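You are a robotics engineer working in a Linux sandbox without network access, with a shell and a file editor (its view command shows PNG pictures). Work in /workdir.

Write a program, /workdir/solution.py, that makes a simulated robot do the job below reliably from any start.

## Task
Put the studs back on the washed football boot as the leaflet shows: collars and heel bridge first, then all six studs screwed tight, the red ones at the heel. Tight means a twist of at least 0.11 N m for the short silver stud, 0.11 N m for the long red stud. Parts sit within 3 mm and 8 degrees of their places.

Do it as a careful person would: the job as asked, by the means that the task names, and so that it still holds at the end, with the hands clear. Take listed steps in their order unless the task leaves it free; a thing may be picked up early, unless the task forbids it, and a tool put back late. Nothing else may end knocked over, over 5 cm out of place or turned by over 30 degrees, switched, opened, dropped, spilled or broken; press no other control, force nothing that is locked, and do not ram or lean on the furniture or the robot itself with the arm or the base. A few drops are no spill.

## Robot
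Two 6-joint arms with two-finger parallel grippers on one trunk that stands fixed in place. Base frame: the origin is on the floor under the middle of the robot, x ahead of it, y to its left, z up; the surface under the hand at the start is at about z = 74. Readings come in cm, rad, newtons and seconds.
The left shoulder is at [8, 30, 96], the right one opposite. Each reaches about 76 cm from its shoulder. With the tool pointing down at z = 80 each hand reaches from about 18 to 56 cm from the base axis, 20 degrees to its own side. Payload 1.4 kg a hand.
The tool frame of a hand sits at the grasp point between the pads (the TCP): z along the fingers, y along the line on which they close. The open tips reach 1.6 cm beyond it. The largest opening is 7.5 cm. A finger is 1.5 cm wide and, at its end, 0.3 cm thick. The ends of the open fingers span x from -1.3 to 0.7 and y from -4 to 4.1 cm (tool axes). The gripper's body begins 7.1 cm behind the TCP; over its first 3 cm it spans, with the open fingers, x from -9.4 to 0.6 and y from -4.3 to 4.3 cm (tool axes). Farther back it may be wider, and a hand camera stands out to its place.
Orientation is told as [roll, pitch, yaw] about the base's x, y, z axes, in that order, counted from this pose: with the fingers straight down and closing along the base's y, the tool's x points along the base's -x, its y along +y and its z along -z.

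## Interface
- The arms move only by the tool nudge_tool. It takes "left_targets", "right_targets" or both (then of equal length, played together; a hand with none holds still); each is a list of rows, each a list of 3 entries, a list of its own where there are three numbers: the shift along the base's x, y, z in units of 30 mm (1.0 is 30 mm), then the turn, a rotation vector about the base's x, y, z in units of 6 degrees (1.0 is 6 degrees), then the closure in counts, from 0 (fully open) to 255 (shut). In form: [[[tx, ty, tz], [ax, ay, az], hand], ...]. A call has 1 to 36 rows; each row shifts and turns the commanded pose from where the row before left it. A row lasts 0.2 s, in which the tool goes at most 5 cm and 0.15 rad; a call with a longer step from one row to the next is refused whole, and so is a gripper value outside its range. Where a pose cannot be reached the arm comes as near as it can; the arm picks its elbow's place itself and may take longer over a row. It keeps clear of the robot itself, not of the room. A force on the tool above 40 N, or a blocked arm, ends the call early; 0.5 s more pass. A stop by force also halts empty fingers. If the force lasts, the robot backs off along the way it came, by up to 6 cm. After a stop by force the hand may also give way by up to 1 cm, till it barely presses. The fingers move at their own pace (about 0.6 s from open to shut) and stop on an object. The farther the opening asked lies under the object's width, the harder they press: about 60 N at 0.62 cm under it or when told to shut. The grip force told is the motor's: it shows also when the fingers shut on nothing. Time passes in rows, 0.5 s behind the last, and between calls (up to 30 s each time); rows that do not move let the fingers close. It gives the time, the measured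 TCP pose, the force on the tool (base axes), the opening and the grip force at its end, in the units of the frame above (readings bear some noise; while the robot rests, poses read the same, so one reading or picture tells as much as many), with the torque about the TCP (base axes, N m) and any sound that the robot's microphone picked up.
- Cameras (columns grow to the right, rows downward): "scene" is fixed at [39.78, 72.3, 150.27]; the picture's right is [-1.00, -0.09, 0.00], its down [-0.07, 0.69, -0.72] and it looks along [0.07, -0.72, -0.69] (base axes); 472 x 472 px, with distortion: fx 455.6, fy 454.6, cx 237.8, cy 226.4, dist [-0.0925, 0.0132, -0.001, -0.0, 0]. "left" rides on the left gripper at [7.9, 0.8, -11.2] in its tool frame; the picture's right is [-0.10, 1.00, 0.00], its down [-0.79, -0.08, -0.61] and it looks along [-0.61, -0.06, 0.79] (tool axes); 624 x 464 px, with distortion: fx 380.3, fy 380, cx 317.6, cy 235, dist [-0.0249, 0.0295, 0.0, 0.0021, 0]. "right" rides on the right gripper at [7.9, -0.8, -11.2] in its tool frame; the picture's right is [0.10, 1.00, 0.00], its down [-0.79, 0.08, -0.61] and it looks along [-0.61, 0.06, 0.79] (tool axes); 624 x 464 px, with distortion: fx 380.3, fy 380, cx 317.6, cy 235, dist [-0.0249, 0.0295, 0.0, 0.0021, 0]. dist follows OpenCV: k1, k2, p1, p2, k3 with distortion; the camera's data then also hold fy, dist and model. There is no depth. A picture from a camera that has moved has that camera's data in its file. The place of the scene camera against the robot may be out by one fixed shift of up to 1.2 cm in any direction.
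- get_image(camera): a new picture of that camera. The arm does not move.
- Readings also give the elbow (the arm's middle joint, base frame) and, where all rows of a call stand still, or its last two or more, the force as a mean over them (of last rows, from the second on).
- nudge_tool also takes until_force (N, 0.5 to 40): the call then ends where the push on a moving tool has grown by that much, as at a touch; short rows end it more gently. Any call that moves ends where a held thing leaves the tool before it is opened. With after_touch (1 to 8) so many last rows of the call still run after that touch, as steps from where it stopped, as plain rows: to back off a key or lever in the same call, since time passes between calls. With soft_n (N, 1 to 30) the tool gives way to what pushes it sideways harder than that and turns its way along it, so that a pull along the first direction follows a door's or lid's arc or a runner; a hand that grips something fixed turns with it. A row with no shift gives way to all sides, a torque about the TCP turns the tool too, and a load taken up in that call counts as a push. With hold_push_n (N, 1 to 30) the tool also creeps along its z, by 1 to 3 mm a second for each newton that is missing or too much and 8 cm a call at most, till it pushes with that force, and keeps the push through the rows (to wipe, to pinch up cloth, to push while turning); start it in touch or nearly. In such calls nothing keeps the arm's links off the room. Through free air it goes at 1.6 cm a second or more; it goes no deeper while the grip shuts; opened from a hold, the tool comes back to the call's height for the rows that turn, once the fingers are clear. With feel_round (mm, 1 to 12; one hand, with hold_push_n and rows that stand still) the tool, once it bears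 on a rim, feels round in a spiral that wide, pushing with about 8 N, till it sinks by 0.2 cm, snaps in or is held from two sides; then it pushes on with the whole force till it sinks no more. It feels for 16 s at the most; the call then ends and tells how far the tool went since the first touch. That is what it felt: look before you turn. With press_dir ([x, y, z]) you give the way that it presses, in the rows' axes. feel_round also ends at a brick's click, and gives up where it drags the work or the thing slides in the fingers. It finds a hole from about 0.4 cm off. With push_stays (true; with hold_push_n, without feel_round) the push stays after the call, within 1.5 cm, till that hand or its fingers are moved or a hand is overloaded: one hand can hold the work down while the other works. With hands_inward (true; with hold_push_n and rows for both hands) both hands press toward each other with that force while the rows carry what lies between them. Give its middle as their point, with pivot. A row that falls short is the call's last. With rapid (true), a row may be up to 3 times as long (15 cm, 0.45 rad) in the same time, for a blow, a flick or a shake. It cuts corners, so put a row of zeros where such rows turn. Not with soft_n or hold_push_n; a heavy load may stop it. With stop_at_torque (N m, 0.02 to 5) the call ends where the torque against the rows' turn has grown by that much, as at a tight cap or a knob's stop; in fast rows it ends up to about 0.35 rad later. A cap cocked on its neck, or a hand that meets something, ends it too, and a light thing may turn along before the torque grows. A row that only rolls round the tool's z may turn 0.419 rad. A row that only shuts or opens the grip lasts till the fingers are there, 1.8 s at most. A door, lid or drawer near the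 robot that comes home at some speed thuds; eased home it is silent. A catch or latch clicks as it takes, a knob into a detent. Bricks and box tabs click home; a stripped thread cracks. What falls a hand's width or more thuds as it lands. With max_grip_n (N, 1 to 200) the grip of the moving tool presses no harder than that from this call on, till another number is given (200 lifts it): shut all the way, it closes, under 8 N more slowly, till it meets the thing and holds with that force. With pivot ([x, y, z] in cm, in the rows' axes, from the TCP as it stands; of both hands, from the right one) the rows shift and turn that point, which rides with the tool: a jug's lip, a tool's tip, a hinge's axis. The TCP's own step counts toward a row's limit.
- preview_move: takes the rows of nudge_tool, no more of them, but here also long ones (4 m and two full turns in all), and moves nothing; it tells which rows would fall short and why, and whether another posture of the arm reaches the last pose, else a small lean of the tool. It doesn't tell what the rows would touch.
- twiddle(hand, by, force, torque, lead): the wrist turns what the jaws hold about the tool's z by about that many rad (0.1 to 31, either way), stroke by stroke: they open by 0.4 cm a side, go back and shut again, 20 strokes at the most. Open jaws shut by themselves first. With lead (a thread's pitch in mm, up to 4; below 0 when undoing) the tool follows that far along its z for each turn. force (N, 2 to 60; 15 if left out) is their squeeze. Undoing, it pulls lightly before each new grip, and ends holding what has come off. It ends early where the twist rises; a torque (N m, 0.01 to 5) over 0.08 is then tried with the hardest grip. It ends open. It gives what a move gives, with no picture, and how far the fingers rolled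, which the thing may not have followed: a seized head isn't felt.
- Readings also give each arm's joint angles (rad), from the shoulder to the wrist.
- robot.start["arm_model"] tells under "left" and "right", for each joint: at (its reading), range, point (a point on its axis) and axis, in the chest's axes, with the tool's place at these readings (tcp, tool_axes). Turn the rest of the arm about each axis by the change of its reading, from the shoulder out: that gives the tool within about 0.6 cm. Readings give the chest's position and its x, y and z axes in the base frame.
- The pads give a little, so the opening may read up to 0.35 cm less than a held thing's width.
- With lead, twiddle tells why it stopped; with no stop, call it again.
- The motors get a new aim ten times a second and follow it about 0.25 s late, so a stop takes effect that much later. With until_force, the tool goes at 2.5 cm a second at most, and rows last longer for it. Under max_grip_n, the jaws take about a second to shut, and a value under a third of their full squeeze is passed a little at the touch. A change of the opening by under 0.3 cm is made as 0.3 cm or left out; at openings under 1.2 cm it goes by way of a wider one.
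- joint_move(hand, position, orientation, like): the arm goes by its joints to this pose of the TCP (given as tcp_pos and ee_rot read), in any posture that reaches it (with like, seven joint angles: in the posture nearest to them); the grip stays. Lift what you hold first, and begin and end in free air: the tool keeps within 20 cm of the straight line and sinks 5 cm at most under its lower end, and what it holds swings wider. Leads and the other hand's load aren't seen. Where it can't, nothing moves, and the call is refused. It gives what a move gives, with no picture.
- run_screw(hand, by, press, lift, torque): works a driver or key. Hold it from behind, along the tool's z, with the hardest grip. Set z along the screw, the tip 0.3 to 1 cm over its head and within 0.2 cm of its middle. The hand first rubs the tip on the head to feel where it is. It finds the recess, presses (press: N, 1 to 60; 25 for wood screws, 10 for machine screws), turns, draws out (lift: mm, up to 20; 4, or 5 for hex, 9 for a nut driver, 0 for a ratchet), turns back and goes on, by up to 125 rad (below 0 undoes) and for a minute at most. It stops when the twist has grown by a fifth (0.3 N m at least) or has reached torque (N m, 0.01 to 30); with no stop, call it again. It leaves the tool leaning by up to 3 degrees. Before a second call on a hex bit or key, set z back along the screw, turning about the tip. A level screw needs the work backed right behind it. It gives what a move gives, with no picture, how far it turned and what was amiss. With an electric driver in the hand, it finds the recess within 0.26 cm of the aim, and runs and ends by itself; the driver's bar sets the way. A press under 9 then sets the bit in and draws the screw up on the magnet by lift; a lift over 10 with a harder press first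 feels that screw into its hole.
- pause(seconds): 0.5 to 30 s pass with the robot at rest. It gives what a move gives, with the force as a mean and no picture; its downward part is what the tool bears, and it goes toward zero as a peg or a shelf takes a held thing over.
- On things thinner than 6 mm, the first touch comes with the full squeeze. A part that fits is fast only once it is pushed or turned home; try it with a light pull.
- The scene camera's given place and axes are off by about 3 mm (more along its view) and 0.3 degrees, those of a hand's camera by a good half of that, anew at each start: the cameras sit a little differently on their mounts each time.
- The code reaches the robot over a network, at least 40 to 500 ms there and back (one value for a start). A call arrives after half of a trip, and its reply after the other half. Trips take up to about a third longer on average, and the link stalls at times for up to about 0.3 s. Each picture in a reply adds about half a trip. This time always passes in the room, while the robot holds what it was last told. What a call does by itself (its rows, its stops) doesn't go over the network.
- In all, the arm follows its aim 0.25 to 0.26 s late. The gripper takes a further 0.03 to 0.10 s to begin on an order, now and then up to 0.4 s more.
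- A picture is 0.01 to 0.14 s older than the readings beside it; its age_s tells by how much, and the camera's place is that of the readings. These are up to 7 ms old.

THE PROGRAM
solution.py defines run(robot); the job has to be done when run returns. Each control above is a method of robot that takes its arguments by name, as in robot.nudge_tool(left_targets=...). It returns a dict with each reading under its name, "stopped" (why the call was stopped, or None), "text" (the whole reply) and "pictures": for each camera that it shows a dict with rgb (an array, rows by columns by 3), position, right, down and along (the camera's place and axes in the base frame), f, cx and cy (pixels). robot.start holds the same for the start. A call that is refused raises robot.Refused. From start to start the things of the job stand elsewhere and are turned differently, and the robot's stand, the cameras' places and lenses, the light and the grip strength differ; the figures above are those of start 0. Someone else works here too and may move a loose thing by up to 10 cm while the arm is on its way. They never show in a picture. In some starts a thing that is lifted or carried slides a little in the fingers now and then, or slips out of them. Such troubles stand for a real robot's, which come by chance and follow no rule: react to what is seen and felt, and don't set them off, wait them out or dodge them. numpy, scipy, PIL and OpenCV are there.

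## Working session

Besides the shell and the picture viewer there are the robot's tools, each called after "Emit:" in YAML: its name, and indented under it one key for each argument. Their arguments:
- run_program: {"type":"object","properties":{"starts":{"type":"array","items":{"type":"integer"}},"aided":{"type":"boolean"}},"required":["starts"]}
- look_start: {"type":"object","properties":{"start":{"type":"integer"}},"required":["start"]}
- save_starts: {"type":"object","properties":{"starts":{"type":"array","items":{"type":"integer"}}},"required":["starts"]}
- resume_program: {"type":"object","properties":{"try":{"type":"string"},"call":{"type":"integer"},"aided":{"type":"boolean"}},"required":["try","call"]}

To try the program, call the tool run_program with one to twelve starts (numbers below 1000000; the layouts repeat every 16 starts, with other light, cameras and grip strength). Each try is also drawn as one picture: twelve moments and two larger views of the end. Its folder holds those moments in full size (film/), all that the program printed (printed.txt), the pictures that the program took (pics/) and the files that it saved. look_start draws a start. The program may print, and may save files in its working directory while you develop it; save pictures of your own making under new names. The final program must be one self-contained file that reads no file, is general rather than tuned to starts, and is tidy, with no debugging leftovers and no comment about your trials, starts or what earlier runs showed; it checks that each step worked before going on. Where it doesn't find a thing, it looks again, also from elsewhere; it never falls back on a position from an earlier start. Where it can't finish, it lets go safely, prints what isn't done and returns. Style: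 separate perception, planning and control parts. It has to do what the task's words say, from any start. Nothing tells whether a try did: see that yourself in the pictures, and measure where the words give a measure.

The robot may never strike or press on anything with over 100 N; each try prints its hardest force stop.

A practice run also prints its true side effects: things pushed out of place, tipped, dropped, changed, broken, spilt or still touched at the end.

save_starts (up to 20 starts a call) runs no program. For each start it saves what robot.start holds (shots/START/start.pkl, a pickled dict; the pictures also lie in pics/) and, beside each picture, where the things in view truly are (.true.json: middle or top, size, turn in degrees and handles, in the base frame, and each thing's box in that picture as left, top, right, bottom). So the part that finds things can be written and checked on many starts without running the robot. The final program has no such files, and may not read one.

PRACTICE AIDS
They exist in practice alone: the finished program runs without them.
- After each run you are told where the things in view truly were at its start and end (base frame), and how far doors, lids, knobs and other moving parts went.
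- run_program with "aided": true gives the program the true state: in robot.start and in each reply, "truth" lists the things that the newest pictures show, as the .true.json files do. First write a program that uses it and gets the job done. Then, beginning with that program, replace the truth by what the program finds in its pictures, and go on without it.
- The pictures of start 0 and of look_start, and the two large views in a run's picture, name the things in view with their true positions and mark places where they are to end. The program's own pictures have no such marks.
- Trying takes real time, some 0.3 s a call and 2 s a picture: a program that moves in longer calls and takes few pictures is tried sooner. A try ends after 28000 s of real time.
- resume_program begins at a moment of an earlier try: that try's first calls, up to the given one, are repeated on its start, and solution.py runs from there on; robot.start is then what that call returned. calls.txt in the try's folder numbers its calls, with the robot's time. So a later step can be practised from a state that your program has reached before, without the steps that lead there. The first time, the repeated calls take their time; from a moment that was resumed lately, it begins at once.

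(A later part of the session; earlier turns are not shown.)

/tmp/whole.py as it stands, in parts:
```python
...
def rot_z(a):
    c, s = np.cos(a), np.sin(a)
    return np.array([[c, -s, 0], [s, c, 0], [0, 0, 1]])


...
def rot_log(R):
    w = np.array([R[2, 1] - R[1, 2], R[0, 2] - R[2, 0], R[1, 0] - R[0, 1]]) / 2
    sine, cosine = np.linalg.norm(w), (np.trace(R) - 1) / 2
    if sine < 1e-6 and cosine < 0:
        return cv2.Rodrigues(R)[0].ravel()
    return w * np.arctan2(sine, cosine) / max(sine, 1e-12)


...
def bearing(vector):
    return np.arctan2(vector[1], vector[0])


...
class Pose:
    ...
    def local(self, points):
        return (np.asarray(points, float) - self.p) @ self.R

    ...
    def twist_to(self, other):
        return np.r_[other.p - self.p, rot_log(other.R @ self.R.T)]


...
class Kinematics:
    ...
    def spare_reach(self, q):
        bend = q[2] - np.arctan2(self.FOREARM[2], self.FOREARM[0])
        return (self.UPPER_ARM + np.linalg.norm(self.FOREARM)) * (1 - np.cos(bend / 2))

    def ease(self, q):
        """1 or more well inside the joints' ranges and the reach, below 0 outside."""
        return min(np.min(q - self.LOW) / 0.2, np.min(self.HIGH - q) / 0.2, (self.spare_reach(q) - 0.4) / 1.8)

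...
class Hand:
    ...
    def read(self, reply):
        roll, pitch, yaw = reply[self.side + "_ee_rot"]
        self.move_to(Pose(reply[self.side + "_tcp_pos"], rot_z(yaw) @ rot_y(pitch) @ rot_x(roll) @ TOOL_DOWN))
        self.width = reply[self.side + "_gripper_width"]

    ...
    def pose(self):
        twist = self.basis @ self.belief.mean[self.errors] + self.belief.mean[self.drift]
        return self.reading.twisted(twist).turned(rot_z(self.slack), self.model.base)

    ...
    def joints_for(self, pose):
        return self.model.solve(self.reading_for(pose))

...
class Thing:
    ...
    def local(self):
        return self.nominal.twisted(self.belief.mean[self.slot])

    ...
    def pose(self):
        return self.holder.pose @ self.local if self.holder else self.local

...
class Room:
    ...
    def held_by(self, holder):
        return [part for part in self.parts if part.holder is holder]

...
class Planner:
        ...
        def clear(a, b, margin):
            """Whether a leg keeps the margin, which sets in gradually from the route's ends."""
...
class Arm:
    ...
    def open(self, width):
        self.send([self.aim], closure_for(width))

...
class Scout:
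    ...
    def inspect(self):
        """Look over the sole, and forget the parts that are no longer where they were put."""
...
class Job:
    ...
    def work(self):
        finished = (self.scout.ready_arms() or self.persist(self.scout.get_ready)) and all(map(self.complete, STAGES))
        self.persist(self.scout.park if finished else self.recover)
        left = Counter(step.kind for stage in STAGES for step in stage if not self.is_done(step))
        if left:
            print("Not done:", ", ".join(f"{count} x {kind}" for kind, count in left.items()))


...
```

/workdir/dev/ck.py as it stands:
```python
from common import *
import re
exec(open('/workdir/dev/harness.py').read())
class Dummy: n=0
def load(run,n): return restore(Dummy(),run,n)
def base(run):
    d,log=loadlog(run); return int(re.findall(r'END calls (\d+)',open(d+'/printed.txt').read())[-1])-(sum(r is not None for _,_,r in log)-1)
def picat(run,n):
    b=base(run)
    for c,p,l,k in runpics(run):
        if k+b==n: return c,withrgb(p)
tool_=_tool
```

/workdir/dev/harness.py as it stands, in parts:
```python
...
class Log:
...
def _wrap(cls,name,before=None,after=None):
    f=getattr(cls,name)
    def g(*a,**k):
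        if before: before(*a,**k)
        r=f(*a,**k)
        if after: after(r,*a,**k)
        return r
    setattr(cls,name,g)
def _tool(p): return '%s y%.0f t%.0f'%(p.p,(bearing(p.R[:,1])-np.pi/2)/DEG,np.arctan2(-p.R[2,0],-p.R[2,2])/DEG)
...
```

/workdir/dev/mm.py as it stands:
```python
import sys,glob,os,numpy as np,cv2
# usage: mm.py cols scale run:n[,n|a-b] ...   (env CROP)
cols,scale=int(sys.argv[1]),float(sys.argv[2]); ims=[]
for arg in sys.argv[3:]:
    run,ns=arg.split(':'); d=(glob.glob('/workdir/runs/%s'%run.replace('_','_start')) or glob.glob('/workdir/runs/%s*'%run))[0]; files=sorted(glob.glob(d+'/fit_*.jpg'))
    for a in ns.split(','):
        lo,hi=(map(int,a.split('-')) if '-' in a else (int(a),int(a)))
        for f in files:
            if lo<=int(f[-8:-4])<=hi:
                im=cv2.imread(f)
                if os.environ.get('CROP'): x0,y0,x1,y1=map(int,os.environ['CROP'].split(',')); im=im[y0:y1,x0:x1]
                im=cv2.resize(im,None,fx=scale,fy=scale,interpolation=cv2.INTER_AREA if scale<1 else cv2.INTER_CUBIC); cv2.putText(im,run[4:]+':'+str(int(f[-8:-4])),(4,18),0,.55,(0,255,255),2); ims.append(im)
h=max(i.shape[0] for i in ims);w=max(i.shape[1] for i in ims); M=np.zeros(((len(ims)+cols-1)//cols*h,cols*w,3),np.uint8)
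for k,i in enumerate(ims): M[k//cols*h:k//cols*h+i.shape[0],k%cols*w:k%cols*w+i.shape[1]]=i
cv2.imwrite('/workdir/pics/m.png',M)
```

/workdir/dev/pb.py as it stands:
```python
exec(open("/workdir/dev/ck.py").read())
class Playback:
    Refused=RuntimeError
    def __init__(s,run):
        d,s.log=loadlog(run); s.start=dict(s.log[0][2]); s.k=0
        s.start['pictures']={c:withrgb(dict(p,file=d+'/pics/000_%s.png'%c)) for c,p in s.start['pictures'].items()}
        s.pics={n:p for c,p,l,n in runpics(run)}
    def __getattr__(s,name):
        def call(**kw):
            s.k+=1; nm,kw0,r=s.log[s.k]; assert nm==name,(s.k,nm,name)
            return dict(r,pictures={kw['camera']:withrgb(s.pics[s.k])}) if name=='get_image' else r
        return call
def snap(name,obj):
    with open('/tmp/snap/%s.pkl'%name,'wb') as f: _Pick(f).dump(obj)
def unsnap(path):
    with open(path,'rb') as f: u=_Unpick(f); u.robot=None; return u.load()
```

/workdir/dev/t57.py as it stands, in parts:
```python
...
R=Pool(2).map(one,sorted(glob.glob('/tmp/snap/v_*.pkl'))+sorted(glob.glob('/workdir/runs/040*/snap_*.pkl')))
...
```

Emit:
run_program:
  starts: [303,304,306,307,308,310,311,301]
  aided: true

```text
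start 303: the program ran to its end; ended at 652 s after 422 calls; force stops 0; side effects: none; picture: runs/047_start303/film.png
truly, at the start (base frame, cm): yellow stud collar middle [33.5, 26.0, 74.5], turned 90.0 degrees; yellow stud collar middle [42.1, 32.7, 74.5], turned -157.0 degrees; yellow stud collar middle [54.2, 26.4, 74.5], turned 79.0 degrees; yellow stud collar middle [48.2, 29.9, 74.5], turned -100.0 degrees; white heel bridge middle [57.3, 38.0, 74.5], turned 168.0 degrees; short silver stud middle [49.4, -20.0, 76.0], turned -85.0 degrees; short silver stud middle [49.8, -24.6, 76.0], turned -68.0 degrees; short silver stud middle [53.9, -19.6, 76.0], turned -51.0 degrees; short silver stud middle [54.3, -24.2, 76.0], turned -34.0 degrees; long red stud middle [58.4, -19.2, 76.3], turned -17.0 degrees; long red stud middle [58.8, -23.8, 76.3], turned 0.0 degrees; stud block middle [54.1, -21.9, 75.0], turned -85.0 degrees; leaflet middle [71.6, 11.6, 87.3], turned -91.0 degrees
truly, at the end (base frame, cm): yellow stud collar middle [50.6, -0.9, 89.4], turned 82.0 degrees; yellow stud collar middle [52.8, 4.0, 89.8], turned 172.0 degrees; yellow stud collar middle [48.0, -2.0, 89.8], turned 77.0 degrees; yellow stud collar middle [52.4, -2.0, 89.8], turned -131.0 degrees; white heel bridge middle [57.3, 38.0, 74.5], turned 168.0 degrees; short silver stud middle [49.4, -20.0, 76.0], turned -85.0 degrees; short silver stud middle [49.8, -24.6, 76.0], turned -68.0 degrees; short silver stud middle [53.9, -19.6, 76.0], turned -51.0 degrees; short silver stud middle [54.3, -24.2, 76.0], turned -34.0 degrees; long red stud middle [58.4, -19.2, 76.3], turned -17.0 degrees; long red stud middle [58.8, -23.8, 76.3], turned 0.0 degrees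; black drip cup middle [-6.7, -73.3, 75.0], turned 175.0 degrees
Trouble: the collar does not sit right.
Trouble: the collar is not where it was.
Trouble: no collar is to be seen within reach.
Trouble: no collar is to be seen within reach.
Trouble: no collar is to be seen within reach.
Trouble: no collar is to be seen within reach.
Trouble: no collar is to be seen within reach.
Trouble: no collar is to be seen within reach.
Not done: 1 x collar, 1 x bridge, 4 x silver stud, 2 x red stud
END calls 422 time 651.6 cpu 53

start 304: the program ran to its end; ended at 999 s after 586 calls; force stops 0; side effects: none; picture: runs/047_start304/film.png
truly, at the start (base frame, cm): yellow stud collar middle [52.4, 26.4, 74.5], turned 75.0 degrees; yellow stud collar middle [57.7, 38.1, 74.5], turned 165.0 degrees; yellow stud collar middle [44.5, 16.1, 74.5], turned 145.0 degrees; yellow stud collar middle [62.6, 16.6, 74.5], turned -84.0 degrees; white heel bridge middle [73.0, 19.2, 74.5], turned 116.0 degrees; short silver stud middle [42.3, -24.1, 76.0], turned -95.0 degrees; short silver stud middle [41.8, -28.7, 76.0], turned -78.0 degrees; short silver stud middle [46.7, -24.5, 76.0], turned -61.0 degrees; short silver stud middle [46.3, -29.1, 76.0], turned -44.0 degrees; long red stud middle [51.2, -25.0, 76.3], turned -27.0 degrees; long red stud middle [50.8, -29.5, 76.3], turned -10.0 degrees; stud block middle [46.5, -26.8, 75.0], turned -95.0 degrees
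truly, at the end (base frame, cm): yellow stud collar middle [51.7, -6.0, 89.8], turned 37.0 degrees; yellow stud collar middle [57.9, -6.0, 89.8], turned 121.0 degrees; yellow stud collar middle [57.4, -11.9, 89.8], turned 112.0 degrees; yellow stud collar middle [53.0, -12.0, 89.8], turned -110.0 degrees; white heel bridge middle [55.0, 6.8, 89.8], turned 90.0 degrees; short silver stud middle [53.0, -12.0, 90.8], turned -160.0 degrees; short silver stud middle [57.4, -12.0, 90.8], turned -80.0 degrees; short silver stud middle [51.6, -6.0, 90.8], turned 73.0 degrees; short silver stud middle [57.9, -6.0, 90.8], turned -79.0 degrees; long red stud middle [57.0, 6.8, 91.1], turned -50.0 degrees; long red stud middle [53.0, 6.8, 91.1], turned -102.0 degrees; stud block middle [46.1, -27.0, 75.0], turned -96.0 degrees
Trouble: forced.
Trouble: forced.
END calls 586 time 999.2 cpu 50

start 306: the program ran to its end; ended at 1083 s after 707 calls; force stops 0; side effects: none; picture: runs/047_start306/film.png
truly, at the start (base frame, cm): yellow stud collar middle [38.8, 19.6, 74.5], turned -72.0 degrees; yellow stud collar middle [53.8, 29.1, 74.5], turned 114.0 degrees; yellow stud collar middle [43.4, 12.7, 74.5], turned 93.0 degrees; yellow stud collar middle [43.8, 31.0, 74.5], turned 57.0 degrees; white heel bridge middle [75.6, 27.8, 74.5], turned 127.0 degrees; short silver stud middle [39.5, -23.7, 76.0], turned -68.0 degrees; short silver stud middle [41.3, -27.9, 76.0], turned -51.0 degrees; short silver stud middle [43.7, -22.0, 76.0], turned -34.0 degrees; short silver stud middle [45.4, -26.2, 76.0], turned -17.0 degrees; long red stud middle [47.9, -20.3, 76.3], turned 0.0 degrees; long red stud middle [49.6, -24.6, 76.3], turned 17.0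 degrees; stud block middle [44.6, -24.1, 75.0], turned -68.0 degrees; leaflet middle [72.0, -2.7, 87.3], turned -86.0 degrees
truly, at the end (base frame, cm): yellow stud collar middle [46.6, -1.0, 89.8], turned -100.0 degrees; yellow stud collar middle [52.4, -7.0, 89.8], turned 73.0 degrees; yellow stud collar middle [52.9, -1.0, 89.8], turned 104.0 degrees; yellow stud collar middle [48.0, -7.0, 89.8], turned 16.0 degrees; white heel bridge middle [49.9, 11.8, 89.8], turned 90.0 degrees; short silver stud middle [46.6, -1.0, 90.8], turned 46.0 degrees; short silver stud middle [52.4, -7.0, 90.8], turned -90.0 degrees; short silver stud middle [52.8, -1.0, 90.8], turned -65.0 degrees; short silver stud middle [48.0, -7.0, 90.8], turned -91.0 degrees; long red stud middle [48.0, 11.8, 91.1], turned -69.0 degrees; long red stud middle [52.0, 11.8, 91.1], turned 20.0 degrees; stud block middle [43.8, -24.3, 75.0], turned -69.0 degrees
Trouble: the collar is not where it was.
Trouble: the fingers missed the collar.
Trouble: forced.
Trouble: no silver stud is to be seen within reach.
Trouble: forced.
END calls 707 time 1082.7 cpu 71

start 307: the program ran to its end; ended at 762 s after 568 calls; force stops 0; side effects: none; picture: runs/047_start307/film.png
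truly, at the start (base frame, cm): yellow stud collar middle [34.0, -16.4, 74.5], turned -95.0 degrees; yellow stud collar middle [45.8, -10.2, 74.5], turned 93.0 degrees; yellow stud collar middle [62.0, -13.3, 74.5], turned 42.0 degrees; yellow stud collar middle [58.6, 2.3, 74.5], turned -158.0 degrees; white heel bridge middle [51.0, -4.9, 74.5], turned -99.0 degrees; short silver stud middle [48.8, -43.9, 76.0], turned -106.0 degrees; short silver stud middle [47.5, -48.4, 76.0], turned -89.0 degrees; short silver stud middle [53.1, -45.2, 76.0], turned -72.0 degrees; short silver stud middle [51.8, -49.6, 76.0], turned -55.0 degrees; long red stud middle [57.4, -46.5, 76.3], turned -38.0 degrees; long red stud middle [56.1, -50.9, 76.3], turned -21.0 degrees; stud block middle [52.5, -47.4, 75.0], turned -106.0 degrees
truly, at the end (base frame, cm): yellow stud collar middle [46.7, -31.0, 89.8], turned -128.0 degrees; yellow stud collar middle [48.0, -37.0, 89.8], turned 45.0 degrees; yellow stud collar middle [52.8, -31.0, 89.8], turned 42.0 degrees; yellow stud collar middle [52.5, -37.0, 89.8], turned 159.0 degrees; white heel bridge middle [49.9, -18.2, 89.8], turned -90.0 degrees; short silver stud middle [52.8, -31.0, 90.8], turned 120.0 degrees; short silver stud middle [46.6, -31.0, 90.8], turned 150.0 degrees; short silver stud middle [48.0, -37.0, 90.8], turned 171.0 degrees; short silver stud middle [52.4, -37.0, 90.8], turned -130.0 degrees; long red stud middle [52.0, -18.2, 91.1], turned -110.0 degrees; long red stud middle [48.0, -18.2, 91.1], turned -38.0 degrees; stud block middle [51.8, -47.3, 75.0], turned -108.0 degrees
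Trouble: the collar is not where it was.
Trouble: forced.
Trouble: forced.
END calls 568 time 761.8 cpu 56

start 308: the program ran to its end; ended at 669 s after 535 calls; force stops 0; side effects: none; picture: runs/047_start308/film.png
truly, at the start (base frame, cm): yellow stud collar middle [47.4, 27.5, 74.5], turned -7.0 degrees; yellow stud collar middle [47.4, 41.1, 74.5], turned 165.0 degrees; yellow stud collar middle [58.6, 17.7, 74.5], turned 42.0 degrees; yellow stud collar middle [51.7, 31.7, 74.5], turned -17.0 degrees; white heel bridge middle [65.3, 30.9, 74.5], turned 5.0 degrees; short silver stud middle [35.9, -18.5, 76.0], turned -71.0 degrees; short silver stud middle [37.4, -22.9, 76.0], turned -54.0 degrees; short silver stud middle [40.2, -17.1, 76.0], turned -37.0 degrees; short silver stud middle [41.7, -21.4, 76.0], turned -20.0 degrees; long red stud middle [44.4, -15.6, 76.3], turned -3.0 degrees; long red stud middle [45.9, -19.9, 76.3], turned 14.0 degrees; stud block middle [40.9, -19.2, 75.0], turned -71.0 degrees; leaflet middle [77.8, -7.2, 87.3], turned -86.0 degrees
truly, at the end (base frame, cm): yellow stud collar middle [52.4, -7.0, 89.8], turned -43.0 degrees; yellow stud collar middle [48.1, -7.0, 89.8], turned 114.0 degrees; yellow stud collar middle [46.6, -1.0, 89.8], turned 45.0 degrees; yellow stud collar middle [52.9, -1.0, 89.8], turned -33.0 degrees; white heel bridge middle [50.0, 11.8, 89.8], turned -90.0 degrees; short silver stud middle [46.6, -1.0, 90.8], turned -15.0 degrees; short silver stud middle [52.8, -1.0, 90.8], turned -70.0 degrees; short silver stud middle [52.4, -7.0, 90.8], turned -90.0 degrees; short silver stud middle [48.0, -7.0, 90.8], turned -90.0 degrees; long red stud middle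 [52.0, 11.8, 91.1], turned 19.0 degrees; long red stud middle [48.0, 11.8, 91.1], turned 77.0 degrees; stud block middle [40.7, -18.9, 75.0], turned -70.0 degrees
Trouble: the collar is not where it was.
Trouble: forced.
Trouble: forced.
END calls 535 time 668.8 cpu 48

start 310: the program ran to its end; ended at 980 s after 653 calls; force stops 0; side effects: none; picture: runs/047_start310/film.png
truly, at the start (base frame, cm): yellow stud collar middle [19.6, 41.0, 74.5], turned 69.0 degrees; yellow stud collar middle [30.1, 53.8, 74.5], turned 21.0 degrees; yellow stud collar middle [42.5, 50.3, 74.5], turned -122.0 degrees; white heel bridge middle [29.9, 46.2, 74.5], turned -156.0 degrees; short silver stud middle [55.7, 16.3, 76.0], turned -69.0 degrees; short silver stud middle [57.3, 12.0, 76.0], turned -52.0 degrees; short silver stud middle [59.9, 17.9, 76.0], turned -35.0 degrees; short silver stud middle [61.5, 13.6, 76.0], turned -18.0 degrees; long red stud middle [64.1, 19.5, 76.3], turned -1.0 degrees; long red stud middle [65.7, 15.2, 76.3], turned 16.0 degrees; stud block middle [60.7, 15.7, 75.0], turned -69.0 degrees; leaflet middle [56.7, 59.0, 87.3], turned -42.0 degrees; black drip cup middle [61.2, -63.6, 75.0], turned -140.0 degrees
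truly, at the end (base frame, cm): yellow stud collar middle [52.6, 28.6, 89.8], turned 7.0 degrees; yellow stud collar middle [48.7, 33.1, 89.8], turned -34.0 degrees; yellow stud collar middle [44.3, 28.7, 89.8], turned -147.0 degrees; yellow stud collar middle [49.5, 25.5, 89.8], turned -128.0 degrees; white heel bridge middle [37.6, 40.2, 89.8], turned -45.0 degrees; short silver stud middle [48.7, 33.1, 90.8], turned -115.0 degrees; short silver stud middle [44.3, 28.7, 90.8], turned -90.0 degrees; short silver stud middle [49.5, 25.5, 90.8], turned -125.0 degrees; short silver stud middle [52.6, 28.6, 90.8], turned -66.0 degrees; long red stud middle [36.2, 38.7, 91.1], turned -6.0 degrees; long red stud middle [39.0, 41.6, 91.1], turned -46.0 degrees; leaflet middle [56.7, 59.0, 87.3], turned -42.0 degrees
Trouble: the collar is not where it was.
Trouble: forced.
Trouble: forced.
END calls 653 time 980.3 cpu 49

start 311: the program ran to its end; ended at 758 s after 593 calls; force stops 0; side effects: none; picture: runs/047_start311/film.png
truly, at the start (base frame, cm): yellow stud collar middle [35.1, 13.7, 74.5], turned 6.0 degrees; yellow stud collar middle [43.5, 17.8, 74.5], turned -135.0 degrees; yellow stud collar middle [51.5, 9.0, 74.5], turned -157.0 degrees; yellow stud collar middle [37.5, 19.4, 74.5], turned -68.0 degrees; white heel bridge middle [62.3, 16.4, 74.5], turned -170.0 degrees; short silver stud middle [43.4, -38.6, 76.0], turned -59.0 degrees; short silver stud middle [45.7, -42.6, 76.0], turned -42.0 degrees; short silver stud middle [47.2, -36.4, 76.0], turned -25.0 degrees; short silver stud middle [49.6, -40.3, 76.0], turned -8.0 degrees; long red stud middle [51.1, -34.1, 76.3], turned 9.0 degrees; long red stud middle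 [53.5, -38.0, 76.3], turned 26.0 degrees; stud block middle [48.4, -38.3, 75.0], turned -59.0 degrees
truly, at the end (base frame, cm): short silver stud middle [46.6, -11.0, 90.8], turned 151.0 degrees; stud block middle [47.7, -38.4, 75.0], turned -60.0 degrees
Trouble: the collar is not where it was.
Trouble: forced.
Trouble: forced.
END calls 593 time 757.6 cpu 48

start 301: the program ran to its end; ended at 861 s after 548 calls; force stops 0; side effects: none; picture: runs/047_start301/film.png
truly, at the start (base frame, cm): yellow stud collar middle [45.4, 22.4, 74.5], turned -78.0 degrees; yellow stud collar middle [51.4, 23.0, 74.5], turned -81.0 degrees; yellow stud collar middle [59.1, 17.1, 74.5], turned 92.0 degrees; yellow stud collar middle [43.6, 28.3, 74.5], turned -114.0 degrees; white heel bridge middle [59.0, 33.9, 74.5], turned 153.0 degrees; short silver stud middle [41.2, -24.9, 76.0], turned -66.0 degrees; short silver stud middle [43.1, -29.1, 76.0], turned -49.0 degrees; short silver stud middle [45.3, -23.1, 76.0], turned -32.0 degrees; short silver stud middle [47.2, -27.3, 76.0], turned -15.0 degrees; long red stud middle [49.4, -21.2, 76.3], turned 2.0 degrees; long red stud middle [51.3, -25.4, 76.3], turned 19.0 degrees; stud block middle [46.2, -25.2, 75.0], turned -66.0 degrees; leaflet middle [79.8, -12.8, 87.3], turned -107.0 degrees
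truly, at the end (base frame, cm): yellow stud collar middle [57.4, -12.0, 89.8], turned -112.0 degrees; yellow stud collar middle [57.9, -6.0, 89.8], turned -105.0 degrees; yellow stud collar middle [51.6, -6.0, 89.8], turned 66.0 degrees; yellow stud collar middle [53.0, -12.0, 89.8], turned -152.0 degrees; white heel bridge middle [55.0, 6.8, 89.8], turned 90.0 degrees; short silver stud middle [57.9, -6.0, 90.8], turned -80.0 degrees; short silver stud middle [57.4, -12.0, 90.8], turned -86.0 degrees; short silver stud middle [53.0, -12.0, 90.8], turned -100.0 degrees; short silver stud middle [51.7, -6.0, 90.8], turned -150.0 degrees; long red stud middle [53.0, 6.8, 91.1], turned -18.0 degrees; long red stud middle [57.0, 6.8, 91.1], turned 5.0 degrees; stud block middle [45.8, -25.3, 75.0], turned -66.0 degrees
Trouble: forced.
Trouble: forced.
END calls 548 time 860.6 cpu 39
```

```bash
cd /workdir; grep -v "^[0-9]* *\( route\|study\)" runs/047_start303/trace.txt | awk '$1>=125 && $1<=260' | cut -c1-190; grep -h SETDOWN runs/047*/trace.txt
```

```text
128 lowered [ 0.09 -0.03 -0.13] l p [53.53  4.36 91.53] lag [ 0.3  -0.18  0.82] F [ 2.7 -1.5  2.4] w 2.0
129  fit br1.00 br0.88 | co0.74
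129  agree 0.97
133  fit br1.00 br1.00 | co0.77 | co1.00
133 seated [53.77  4.25 89.71] ([52.8, 4.0, 89.8], 172.0, 0)
133 CHECKPOINT Step(kind='collar', socket=array([ -1.9, -18.8,   0. ])) t=180
133 choose 0.98 left collar [54.52 26.5  74.  ] grip [54.96 26.44 75.89] y-188 t33 to [48.99 -1.77 89.71]
136  fit co1.00
136  refit True collar [54.83 26.69 74.  ] h-184
136 choose 0.98 left collar [54.83 26.69 74.  ] grip [55.27 26.66 75.89] y-184 t33 to [48.98 -1.76 89.72]
140  fit co1.00
140  refit True collar [54.81 26.72 74.  ] h-184
143  fit co1.00
143  refit True collar [54.81 26.71 74.  ] h-184
145  shut l p [54.37 26.81 75.81] lag [-0.03  0.06  0.25] F [-1.2 -1.   0.1] w 2.0
146 took 2.05 [-0.05 -0.   -0.06]
150  fit br1.00 br1.00 | co0.71 | co1.00
150  agree 1.00
154  fit br1.00 br0.83 | co0.58 | co1.00
154  agree 0.81
163 lowered [ 0.03 -0.04 -0.05] l p [48.64 -1.52 91.52] lag [ 0.13 -0.16  0.8 ] F [ 2.4 -2.3  3. ] w 2.0
164  fit br1.00 | co0.50 | co1.00
164  agree 0.96
168  fit br1.00 | co1.00 | co0.66 | co1.00
168 seated [48.99 -1.76 89.75] ([48.0, -2.0, 89.8], 77.0, 0)
168 CHECKPOINT Step(kind='collar', socket=array([ -3.3, -12.8,   0. ])) t=217
171  fit br1.00 br1.00 br1.00 | co0.87 | co0.73 | co1.00
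171  fit wo1.00
173  fit 
175  fit co0.97 | co0.62
177  fit 
180  fit co1.00
182  fit co0.68
184  fit 
186  fit 
188  fit 
191  fit 
191  fit wo1.00
193  fit co0.67
193  fit wo1.00
196  fit 
198  fit 
201  fit 
204  fit 
207  fit 
209  fit 
209 MISHAP no collar is to be seen within reach  
212  fit br1.00 br1.00 br1.00 | co0.87 | co0.73 | co1.00
212  fit wo1.00
212 CHECKPOINT Step(kind='collar', socket=array([ -3.3, -12.8,   0. ])) t=294
213  fit br1.00 br1.00 br1.00 | co0.87 | co0.73 | co1.00
213  fit wo1.00
215  fit 
217  fit co1.00 | co0.60
219  fit 
222  fit co1.00
224  fit co0.68
226  fit 
228  fit 
230  fit 
233  fit 
233  fit wo1.00
235  fit co0.85
235  fit wo1.00
238  fit 
240  fit 
243  fit 
246  fit 
249  fit 
251  fit 
251 MISHAP no collar is to be seen within reach  
254  fit br1.00 br1.00 br1.00 | co0.87 | co0.73 | co1.00
254  fit wo1.00
254 CHECKPOINT Step(kind='collar', socket=array([ -3.3, -12.8,   0. ])) t=366
255  fit br1.00 br1.00 br1.00 | co0.87 | co0.73 | co1.00
255  fit wo1.00
257  fit 
259  fit co1.00 | co0.62
265 SETDOWN silver stud [ 33.97 -14.14  74.92] lean 45 ([33.9, -12.5, 74.7], -106.0, 90)
460 SETDOWN red stud [ 33.88 -14.21  74.92] lean 45 ([34.3, -13.5, 74.7], -62.0, 90)
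191 SETDOWN bridge [40.66 -2.16 74.  ] lean 0 ([40.7, -2.5, 74.5], 59.0, 0)
259 SETDOWN silver stud [ 28.38 -14.34  74.92] lean 45 ([30.4, -12.8, 75.1], -85.0, 139)
419 SETDOWN silver stud [34.71 -1.79 74.67] lean 90 ([34.2, -2.1, 74.7], -1.0, 90)
494 SETDOWN red stud [28.61  9.54 74.92] lean 45 ([28.3, 10.4, 74.7], -34.0, 90)
206 SETDOWN bridge [34.74 -9.05 74.  ] lean 0 ([35.5, -9.8, 74.5], 55.0, 0)
285 SETDOWN silver stud [28.69  2.71 74.92] lean 45 ([29.5, 4.5, 75.1], -44.0, 145)
432 SETDOWN silver stud [35.03  3.3  74.67] lean 90 ([34.9, 2.6, 75.2], -1.0, 146)
534 SETDOWN silver stud [34.71  2.61 74.67] lean 90 ([36.1, 4.5, 74.7], -18.0, 90)
616 SETDOWN red stud [28.55  2.69 74.92] lean 45 ([29.1, 3.7, 74.7], -32.0, 90)
254 SETDOWN silver stud [ 29.35 -15.53  74.92] lean 45 ([28.9, -13.7, 74.7], -105.0, 90)
471 SETDOWN red stud [ 29.4  -15.52  74.92] lean 45 ([30.3, -15.3, 74.7], 124.0, 90)
184 SETDOWN bridge [34.44 14.91 74.  ] lean 0 ([36.3, 14.5, 74.5], -30.0, 0)
260 SETDOWN silver stud [28.19  2.55 74.92] lean 45 ([28.8, 2.3, 74.9], -52.0, 45)
455 SETDOWN red stud [28.01 15.13 74.92] lean 45 ([29.8, 14.1, 74.7], 62.0, 90)
62 SETDOWN collar [34.35 23.5  74.  ] lean 0 ([33.2, 23.3, 74.5], -1.0, 0)
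255 SETDOWN bridge [34.42 23.57 74.  ] lean 0 ([34.3, 23.0, 74.5], -76.0, 0)
352 SETDOWN silver stud [38.37 11.05 74.92] lean 45 ([37.9, 11.1, 74.7], -126.0, 90)
560 SETDOWN red stud [38.39 11.06 74.92] lean 45 ([38.0, 9.6, 74.7], 63.0, 90)
213 SETDOWN bridge [34.04 -7.53 74.  ] lean 0 ([35.9, -6.9, 74.5], -75.0, 0)
292 SETDOWN silver stud [27.89  4.13 74.92] lean 45 ([28.1, 6.1, 74.7], -78.0, 90)
492 SETDOWN red stud [27.89  4.13 74.92] lean 45 ([30.0, 4.7, 74.7], 154.0, 90)
```

```bash
cd /workdir; grep -v "^[0-9]* *\( route\|study\)" runs/047_start303/trace.txt | awk '$1>=25 && $1<=126' | cut -c1-170; python dev/mm.py 4 0.75 047_303:40-95
```

```text
26  fit co1.00
26  refit True collar [34.16 26.1  74.  ] h-185
29  fit co1.00
29  refit True collar [34.06 26.12 74.  ] h-185
32  shut l p [33.68 26.19 75.84] lag [0.01 0.02 0.04] F [-0.4 -0.4  0.5] w 2.0
33 took 2.0 [ 0.03 -0.   -0.07]
36  fit br1.00 br1.00 br1.00
36  agree 0.41
36  fit co0.88
42  fit br1.00 br1.00 br0.96
42  agree 0.85
50 lowered [-2.2   0.18 -0.01] l p [51.52 -0.49 91.29] lag [ 0.21 -0.17  0.91] F [ 2.3 -1.8  2.2] w 2.0
51  fit br1.00 br1.00 br1.00 br1.00
51  agree 0.73
55  fit br1.00 br1.00 br1.00
58  fit br1.00 br1.00 br0.83
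60  fit br1.00 br1.00 br1.00
62  fit br1.00 br1.00 br1.00
62 MISHAP the collar does not sit right  
65  fit br1.00 br1.00 br1.00 br1.00 br1.00 br0.92
65  fit wo1.00
65 CHECKPOINT Step(kind='collar', socket=array([  2.5, -18.8,   0. ])) t=101
65 choose 0.99 left collar [49.17 30.01 74.  ] grip [49.56 30.23 75.89] y-151 t33 to [53.46 -1.84 89.49]
67  fit co1.00
67  refit True collar [48.94 30.21 74.  ] h-176
67 choose 0.99 left collar [48.94 30.21 74.  ] grip [49.39 30.23 75.89] y-176 t33 to [53.44 -1.84 89.5 ]
70  fit 
70  fit 
70  refit False collar [48.94 30.21 74.  ] h-176
70 MISHAP the collar is not where it was  
73  fit br1.00 br1.00 br1.00 br1.00 br1.00 br0.92
73  fit wo1.00
73 CHECKPOINT Step(kind='collar', socket=array([  2.5, -18.8,   0. ])) t=113
73 choose 0.99 left collar [53.87 32.2  74.  ] grip [54.29 32.36 75.89] y-159 t33 to [53.44 -1.84 89.49]
75  fit co1.00
75  refit True collar [53.57 32.46 74.  ] h-176
75 choose 0.99 left collar [53.57 32.46 74.  ] grip [54.02 32.49 75.89] y-176 t33 to [53.42 -1.83 89.52]
77  fit co1.00
77  refit True collar [53.56 32.4  74.  ] h-176
80  fit co1.00
80  refit True collar [53.58 32.4  74.  ] h-176
82  shut l p [53.16 32.37 75.81] lag [0.09 0.1  0.32] F [-2.4  0.8  1.1] w 1.98
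83 took 1.98 [-0.02 -0.   -0.08]
87  fit br1.00 br1.00 br1.00
87  agree 0.96
89  fit br1.00 br1.00 br0.87
89  agree 0.70
95 lowered [-0.04 -0.06  0.33] l p [52.95 -1.59 91.79] lag [ 0.07 -0.04  0.75] F [ 1.9 -1.6  3.1] w 1.98
96  fit br1.00 br0.97
96  agree 0.33
96  fit co0.71
99 lowered [-0.08 -0.03 -0.06] l p [52.96 -1.55 91.48] lag [ 0.17 -0.14  0.9 ] F [ 3.  -2.3  4. ] w 1.98
100  fit br1.00 br0.94 br1.00
100  agree 0.64
104  fit br1.00 br0.97 | co0.75
104 seated [53.39 -1.77 89.65] ([52.4, -2.0, 89.8], -131.0, 0)
104 CHECKPOINT Step(kind='collar', socket=array([  2.9, -12.8,   0. ])) t=148
104 choose 0.99 left collar [42.98 32.8  74.  ] grip [43.37 33.02 75.89] y-151 t33 to [53.78  4.23 89.65]
108  fit co0.97
108  refit True collar [42.71 32.88 74.  ] h-170
108 choose 0.99 left collar [42.71 32.88 74.  ] grip [43.15 32.96 75.89] y-170 t33 to [53.77  4.24 89.66]
110  fit co1.00
110  refit True collar [42.66 32.94 74.  ] h-170
113  fit co1.00
113  refit True collar [42.63 32.93 74.  ] h-170
115  shut l p [42.26 32.89 75.88] lag [ 0.13 -0.05  0.28] F [3.1 1.2 0. ] w 2.0
116 took 2.0 [ 0.07 -0.   -0.05]
119  fit br1.00 br1.00 br1.00 | co0.77
119  agree 0.31
119  fit co0.97
121  fit br1.00 br0.96 br0.81 | co0.71
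121  agree 0.83
```

View /workdir/pics/m.png

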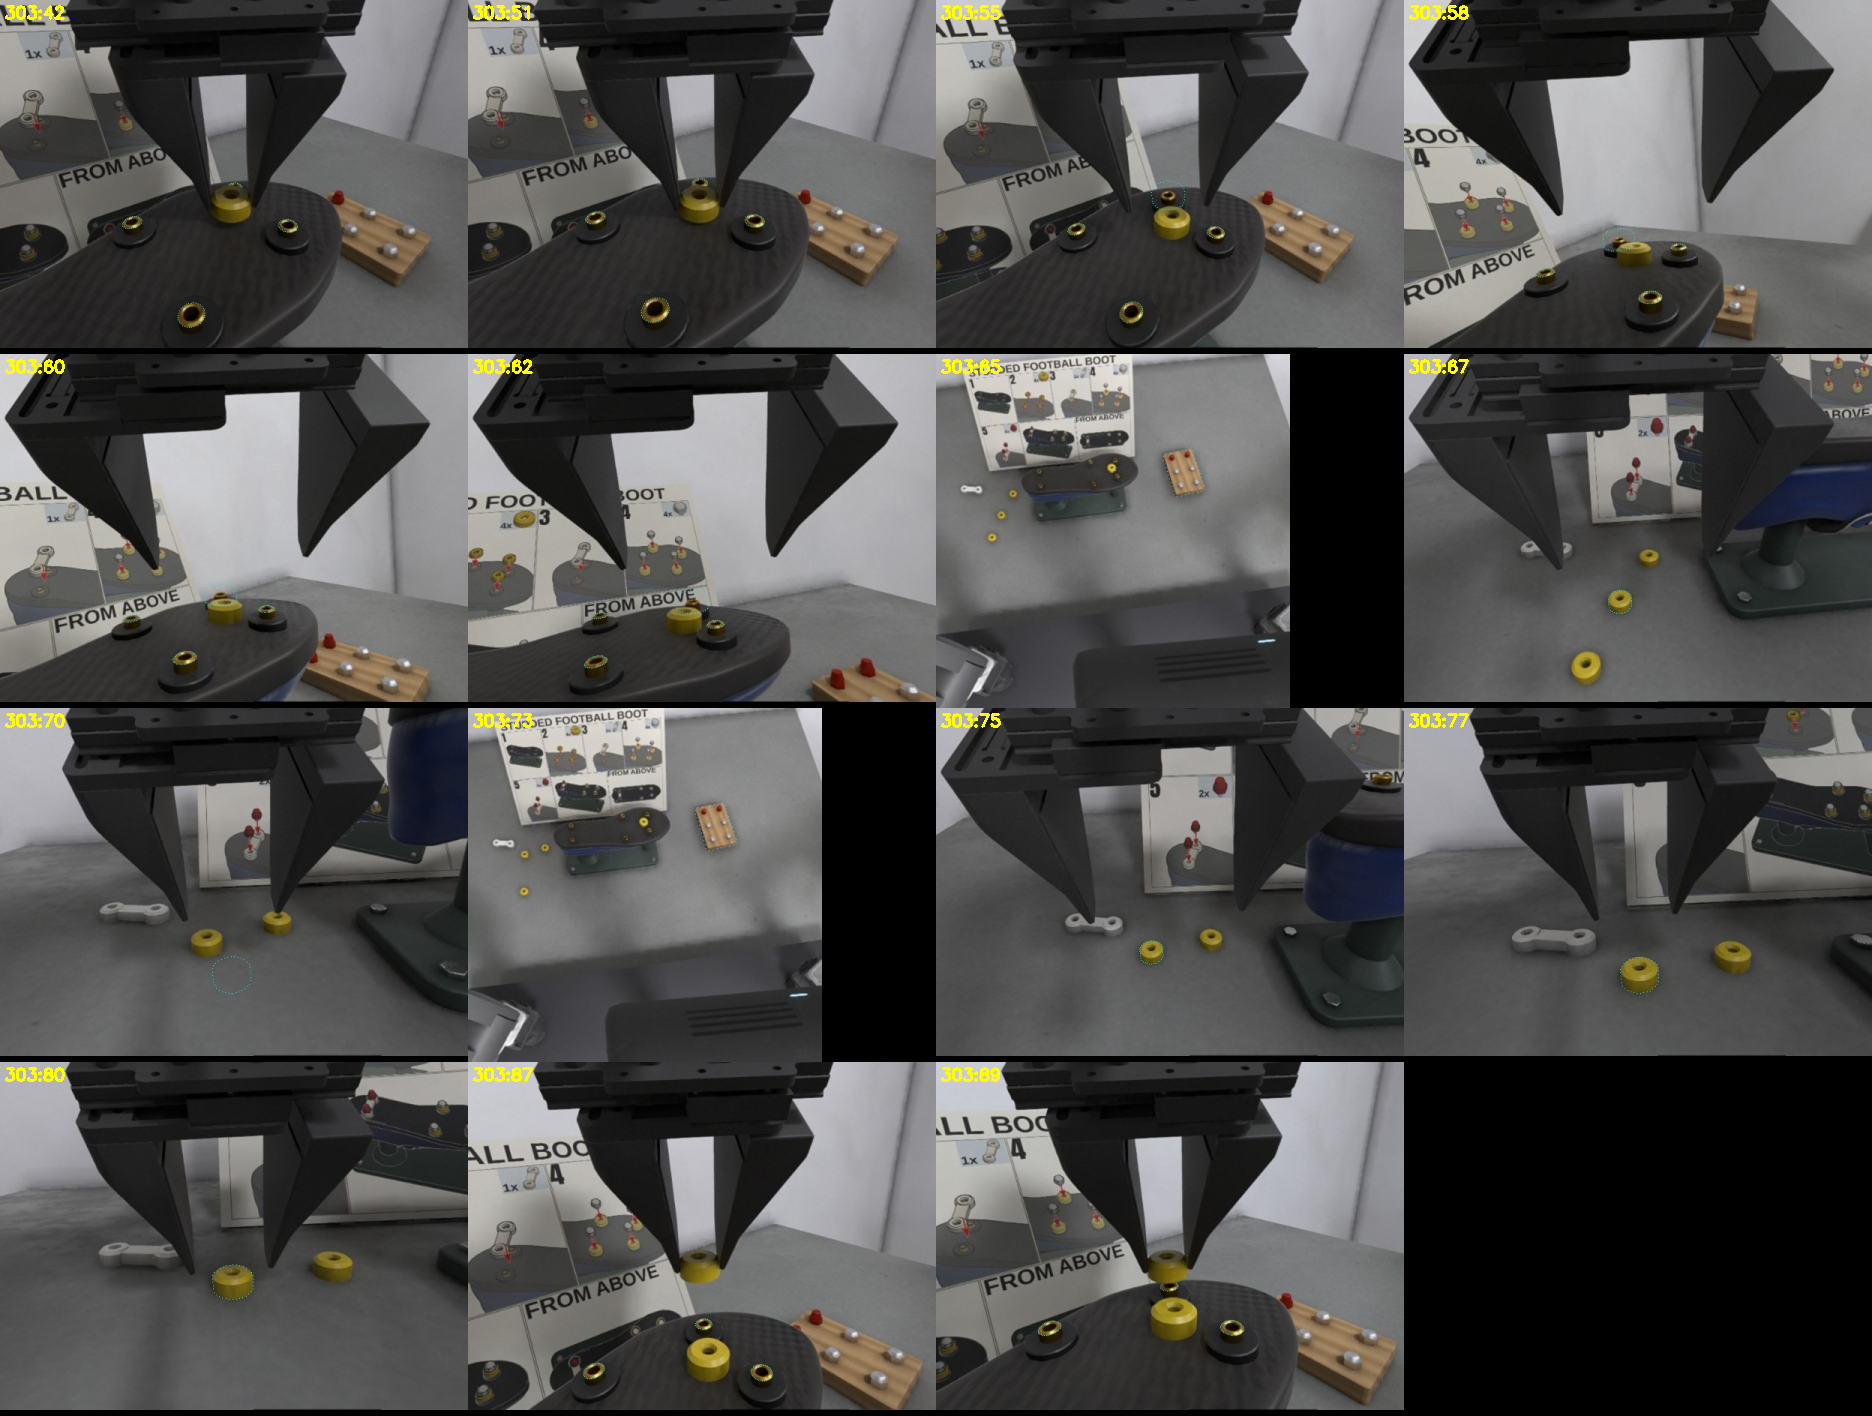

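```bash
cd /workdir/dev; cat steps.py; python steps.py 047_303 33-54; grep route ../runs/047_start303/trace.txt | head -16
```

```text
from common import *
d,log=loadlog(sys.argv[1]); lo,hi=map(int,sys.argv[2].split('-')); aim={s:reading_pose(log[0][2],s) for s in SIDES}; prev=dict(aim)
for n,(name,kw,r) in enumerate(log):
    if name!='nudge_tool':
        if lo<=n<=hi: print(n,name,[(t['name'].split()[-1],t['centre'],t['yaw'],t['tilt']) for t in (r or {}).get('truth') or [] if len(sys.argv)>3 and sys.argv[3] in t['name'] and t['centre'][2]>80])
        continue
    s='left' if 'left_targets' in kw else 'right'; a0=aim[s]
    for row in kw[s+'_targets']: aim[s]=aim[s].twisted(np.r_[np.array(row[0])*3,np.array(row[1])*6*DEG])
    p=reading_pose(r,s); Z=rot_z(-(bearing(p.R[:,1])-np.pi/2))
    if lo<=n<=hi: print(n,s[0],len(kw[s+'_targets']),'cmd',Z@(aim[s].p-a0.p),'moved',Z@(p.p-prev[s].p),'lag',Z@(p.p-aim[s].p),'rotlag',np.round(Z@aim[s].twist_to(p)[3:]/DEG,1),'F',np.round(Z@np.array(r[s+'_force']),1),'w',r[s+'_gripper_width'],r['stopped'] or '')
    prev[s]=p
    if r['stopped']: aim[s]=p
33 l 5 cmd [-0.  -0.   2.5] moved [-0.08 -0.04  2.37] lag [-0.06 -0.02 -0.09] rotlag [ 0.   0.4 -0.2] F [-0.  -1.3 -1.3] w 2.0 
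34 l 9 cmd [ 8.38 -0.78 23.44] moved [ 8.37 -0.68 23.15] lag [-0.07  0.08 -0.38] rotlag [-0.2  0.3  0. ] F [-0.6 -0.7 -2.1] w 2.0 
35 l 17 cmd [ 22.71 -15.56  -6.78] moved [ 22.63 -15.37  -6.28] lag [-0.17  0.23  0.12] rotlag [-0.2  0.2  0. ] F [-13.9   0.8  -3.9] w 2.0 
36 get_image []
37 l 7 cmd [-0.45 -0.1  -2.55] moved [-0.24 -0.26 -2.48] lag [0.04 0.07 0.19] rotlag [ 0.  -0.2  0.2] F [ 0.6 -0.1  0.2] w 2.0 
38 l 3 cmd [-0.99  0.36 -0.25] moved [-1.01  0.07 -0.21] lag [ 0.02 -0.22  0.23] rotlag [-0.1 -0.3  0.1] F [-11.8  -0.6  -2.3] w 2.0 
39 l 4 cmd [-0.28  0.2  -0.13] moved [-0.34  0.37 -0.37] lag [-0.05 -0.05 -0.01] rotlag [0.  0.3 0.3] F [ 2.3 -0.3  0.2] w 2.0 
40 l 4 cmd [-0.14 -0.36  0.11] moved [-0.11 -0.24 -0.11] lag [-0.02  0.08 -0.23] rotlag [0.1 0.  0. ] F [-1.2  0.7 -0.4] w 2.0 
41 l 4 cmd [-0.15 -0.12  0.14] moved [-0.14 -0.04  0.32] lag [-0.01  0.15 -0.05] rotlag [ 0.2 -0.1  0.1] F [-4.1  0.3 -1.7] w 2.0 
42 get_image []
43 l 4 cmd [ 0.05 -0.2  -0.42] moved [-0.04 -0.2  -0.25] lag [-0.09  0.15  0.13] rotlag [0.2 0.3 0.2] F [-0.1  0.1 -0.8] w 2.0 
44 l 4 cmd [ 0.08  0.   -0.11] moved [ 0.09 -0.08 -0.14] lag [-0.09  0.07  0.1 ] rotlag [-0.1  0.3 -0.2] F [-0.7 -0.4 -0.3] w 2.0 
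45 l 4 cmd [0.   0.33 0.01] moved [0.17 0.17 0.07] lag [ 0.08 -0.09  0.16] rotlag [-0.2 -0.3 -0.2] F [-1.  -0.4 -0.3] w 2.0 
46 l 4 cmd [-0.08  0.17 -0.03] moved [0.04 0.22 0.06] lag [ 0.2  -0.05  0.25] rotlag [-0.  -0.6 -0. ] F [ 7.3 -0.5  2.6] w 2.0 
47 l 4 cmd [-0.1  -0.   -0.07] moved [-0.15 -0.05 -0.08] lag [ 0.15 -0.09  0.24] rotlag [-0.  -0.3 -0.1] F [-2.   0.2  1.9] w 2.0 
48 l 1 cmd [ 0.    0.   -0.25] moved [-0.01  0.03 -0.01] lag [ 0.14 -0.06  0.48] rotlag [-0.1 -0.4 -0.1] F [0.9 0.3 1.5] w 2.0 
49 l 1 cmd [-0.08 -0.   -0.25] moved [-0.01  0.04 -0.04] lag [ 0.21 -0.02  0.69] rotlag [-0.1 -0.8 -0.1] F [ 1.6 -0.8  2.7] w 2.0 
50 l 1 cmd [-0.08 -0.   -0.25] moved [-0.02 -0.01 -0.03] lag [ 0.27 -0.03  0.91] rotlag [-0.  -1.1 -0.1] F [ 2.9 -0.3  2.2] w 2.0 
51 get_image []
52 l 2 cmd [ 0.17 -0.04  0.67] moved [-0.05  0.   -0.03] lag [0.05 0.02 0.21] rotlag [-0.1  0.  -0.1] F [-11.1   0.6  -2.5] w 2.0 
53 l 1 cmd [0. 0. 0.] moved [-0.03 -0.02 -0.13] lag [ 0.01 -0.01  0.08] rotlag [-0.1  0.  -0.1] F [-11.9  -0.1  -1.8] w 3.7 
54 l 8 cmd [-1.06  0.02  2.51] moved [-1.05  0.01  2.01] lag [ 0.02 -0.02 -0.42] rotlag [-0.   0.4 -0.2] F [ 1.2  0.  -1. ] w 3.7 
5  route r 1 [ 39.65   0.99 101.37] y42 t30
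7  route r 1 [41.49  5.65 96.48] y21 t40
9  route r 1 [44.7   0.31 94.92] y61 t50
11  route r 1 [ 17.47 -46.38 100.  ] y-55 t4
12  route l 1 [ 41.89  11.25 103.21] y-26 t20
14  route l 1 [46.63 14.99 96.49] y-66 t40
16  route l 1 [43.01  4.91 96.5 ] y13 t40
18  route l 1 [ 17.47  46.38 100.  ] y55 t4
21  route l 1 [29.17 26.04 87.35] y-8 t10
23  route l 2 [33.7  26.14 79.39] y-5 t33
33  route l 2 [53.04 -1.51 94.85] y-30 t33
55  route l 2 [49.58  2.13 94.55] y-54 t50
58  route l 1 [48.44  0.56 94.54] y-34 t50
60  route l 1 [47.89 -1.3  94.55] y-14 t50
63  route l 1 [ 17.47  46.38 100.  ] y55 t4
65  route l 1 [41.84 29.2  86.26] y0 t20
```

```bash
cd /workdir/dev; cat > t68.py <<'E'
exec(open("/workdir/dev/pb.py").read())
run=sys.argv[1]; R=Log(Playback(run)); lo,hi=map(int,sys.argv[2].split('-'))
def hook(arm,pose,*a,**k):
    if R.n>hi: sys.exit()
    if R.n>=lo:
        q=arm.hand.joints_for(pose); held=arm.rig.room.held_by(arm.hand)
        print(R.n,'settle to',_tool(pose),'now',_tool(arm.hand.pose),'q',q,'spare %.2f'%arm.model.spare_reach(q),'ease %.2f'%arm.model.ease(q),held and (held[0].local.p,np.degrees(rot_log(held[0].pose.R@rot_z(-bearing(held[0].pose.R[:,0]))))))
_wrap(Arm,'settle',before=hook)
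def hk(r,p,arm,poses,grip,*a,**k):
    if lo<=R.n<=hi and r.tool is not None: print(R.n,'stance %.2f'%r.score,_tool(r.tool),'spare %.2f'%arm.model.spare_reach(arm.hand.joints_for(r.tool)))
_wrap(Planner,'stance',after=hk)
Job(R).work()
E
python t68.py 047_303 33-52
```

```text
33 stance 0.99 [53.04 -1.51 91.35] y-30 t33 spare 2.78
36 settle to [53.24 -1.74 92.6 ] y-30 t23 now [52.95 -1.41 94.8 ] y-30 t33 q [-0.59  1.18  0.24  1.35  0.01 -0.02] spare 0.00 ease -0.60 (array([0.59, 0.02, 1.75]), array([-3.71, -8.92,  0.1 ]))
42 settle to [53.33 -1.75 92.2 ] y-30 t23 now [51.55 -0.29 91.72] y-30 t24 q [-0.6   1.19  0.24  1.35  0.01 -0.02] spare 0.00 ease -0.60 (array([0.59, 0.02, 1.75]), array([ 0.03, -0.56,  0.  ]))
Trouble: the collar does not sit right.
Trouble: the collar is not where it was.
```

```bash
cd /workdir/dev; python steps.py 047_303 36-51 collar | grep get_image; cat > t69.py <<'E'
exec(open("/workdir/dev/pb.py").read())
from multiprocessing import Pool
import inspect,io,contextlib
out=[]
def hook(r,arm,pose,*a,**k):
    m=arm.hand.pose.twist_to(pose); out.append((inspect.stack()[2].function,np.hypot(*m[:2]),m[2],arm.model.ease(arm.hand.joints_for(pose)),arm.rig.robot.n))
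_wrap(Arm,'settle',after=hook)
def one(run):
    out.clear(); R=Log(Playback(run))
    try:
        with contextlib.redirect_stdout(io.StringIO()): Job(R).work()
    except Exception as e: print(run,'diverged',R.n,repr(e)[:60])
    return [(run,*o) for o in out]
runs=[os.path.basename(d).replace('start','') for d in sorted(glob.glob('/workdir/runs/045_start2*'))][:8]
A=sum(Pool(2).map(one,runs,1),[])
for f in {a[1] for a in A}:
    B=np.array([a[2:5] for a in A if a[1]==f]); print(f,len(B),'level',np.percentile(B[:,0],[50,99,100]),'z',np.percentile(B[:,1],[0,1,99,100]),'ease',np.percentile(B[:,2],[0,1,10]))
for a in A:
    if a[2]>.45 or abs(a[3])>.6 or a[4]<.15: print(a[0],a[1],a[5],np.array(a[2:5]))
E
SRC=/tmp/src_045 python t69.py
```

```text
36 get_image [('collar', [52.5, -1.9, 93.3], 88.0, 10)]
42 get_image [('collar', [50.8, -0.6, 90.1], 88.0, 3)]
51 get_image [('collar', [50.8, -0.8, 89.8], 88.0, 3)]
tighten 48 level [0.09 0.18 0.18] z [-0.28 -0.27  0.27  0.28] ease [0.73 0.75 0.87]
take 285 level [0.08 0.27 0.3 ] z [-0.49 -0.44  0.26  0.47] ease [0.6  0.79 1.41]
press_home 97 level [0.06 0.1  0.17] z [-0.3  -0.28  0.3   0.44] ease [0.94 1.04 1.46]
bring 95 level [0.1  0.19 0.2 ] z [-0.28 -0.28  0.28  0.29] ease [0.9  0.99 1.37]
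grip 938 level [0.08 0.21 0.22] z [-0.18 -0.16  0.17  0.28] ease [0.84 0.85 0.98]
```

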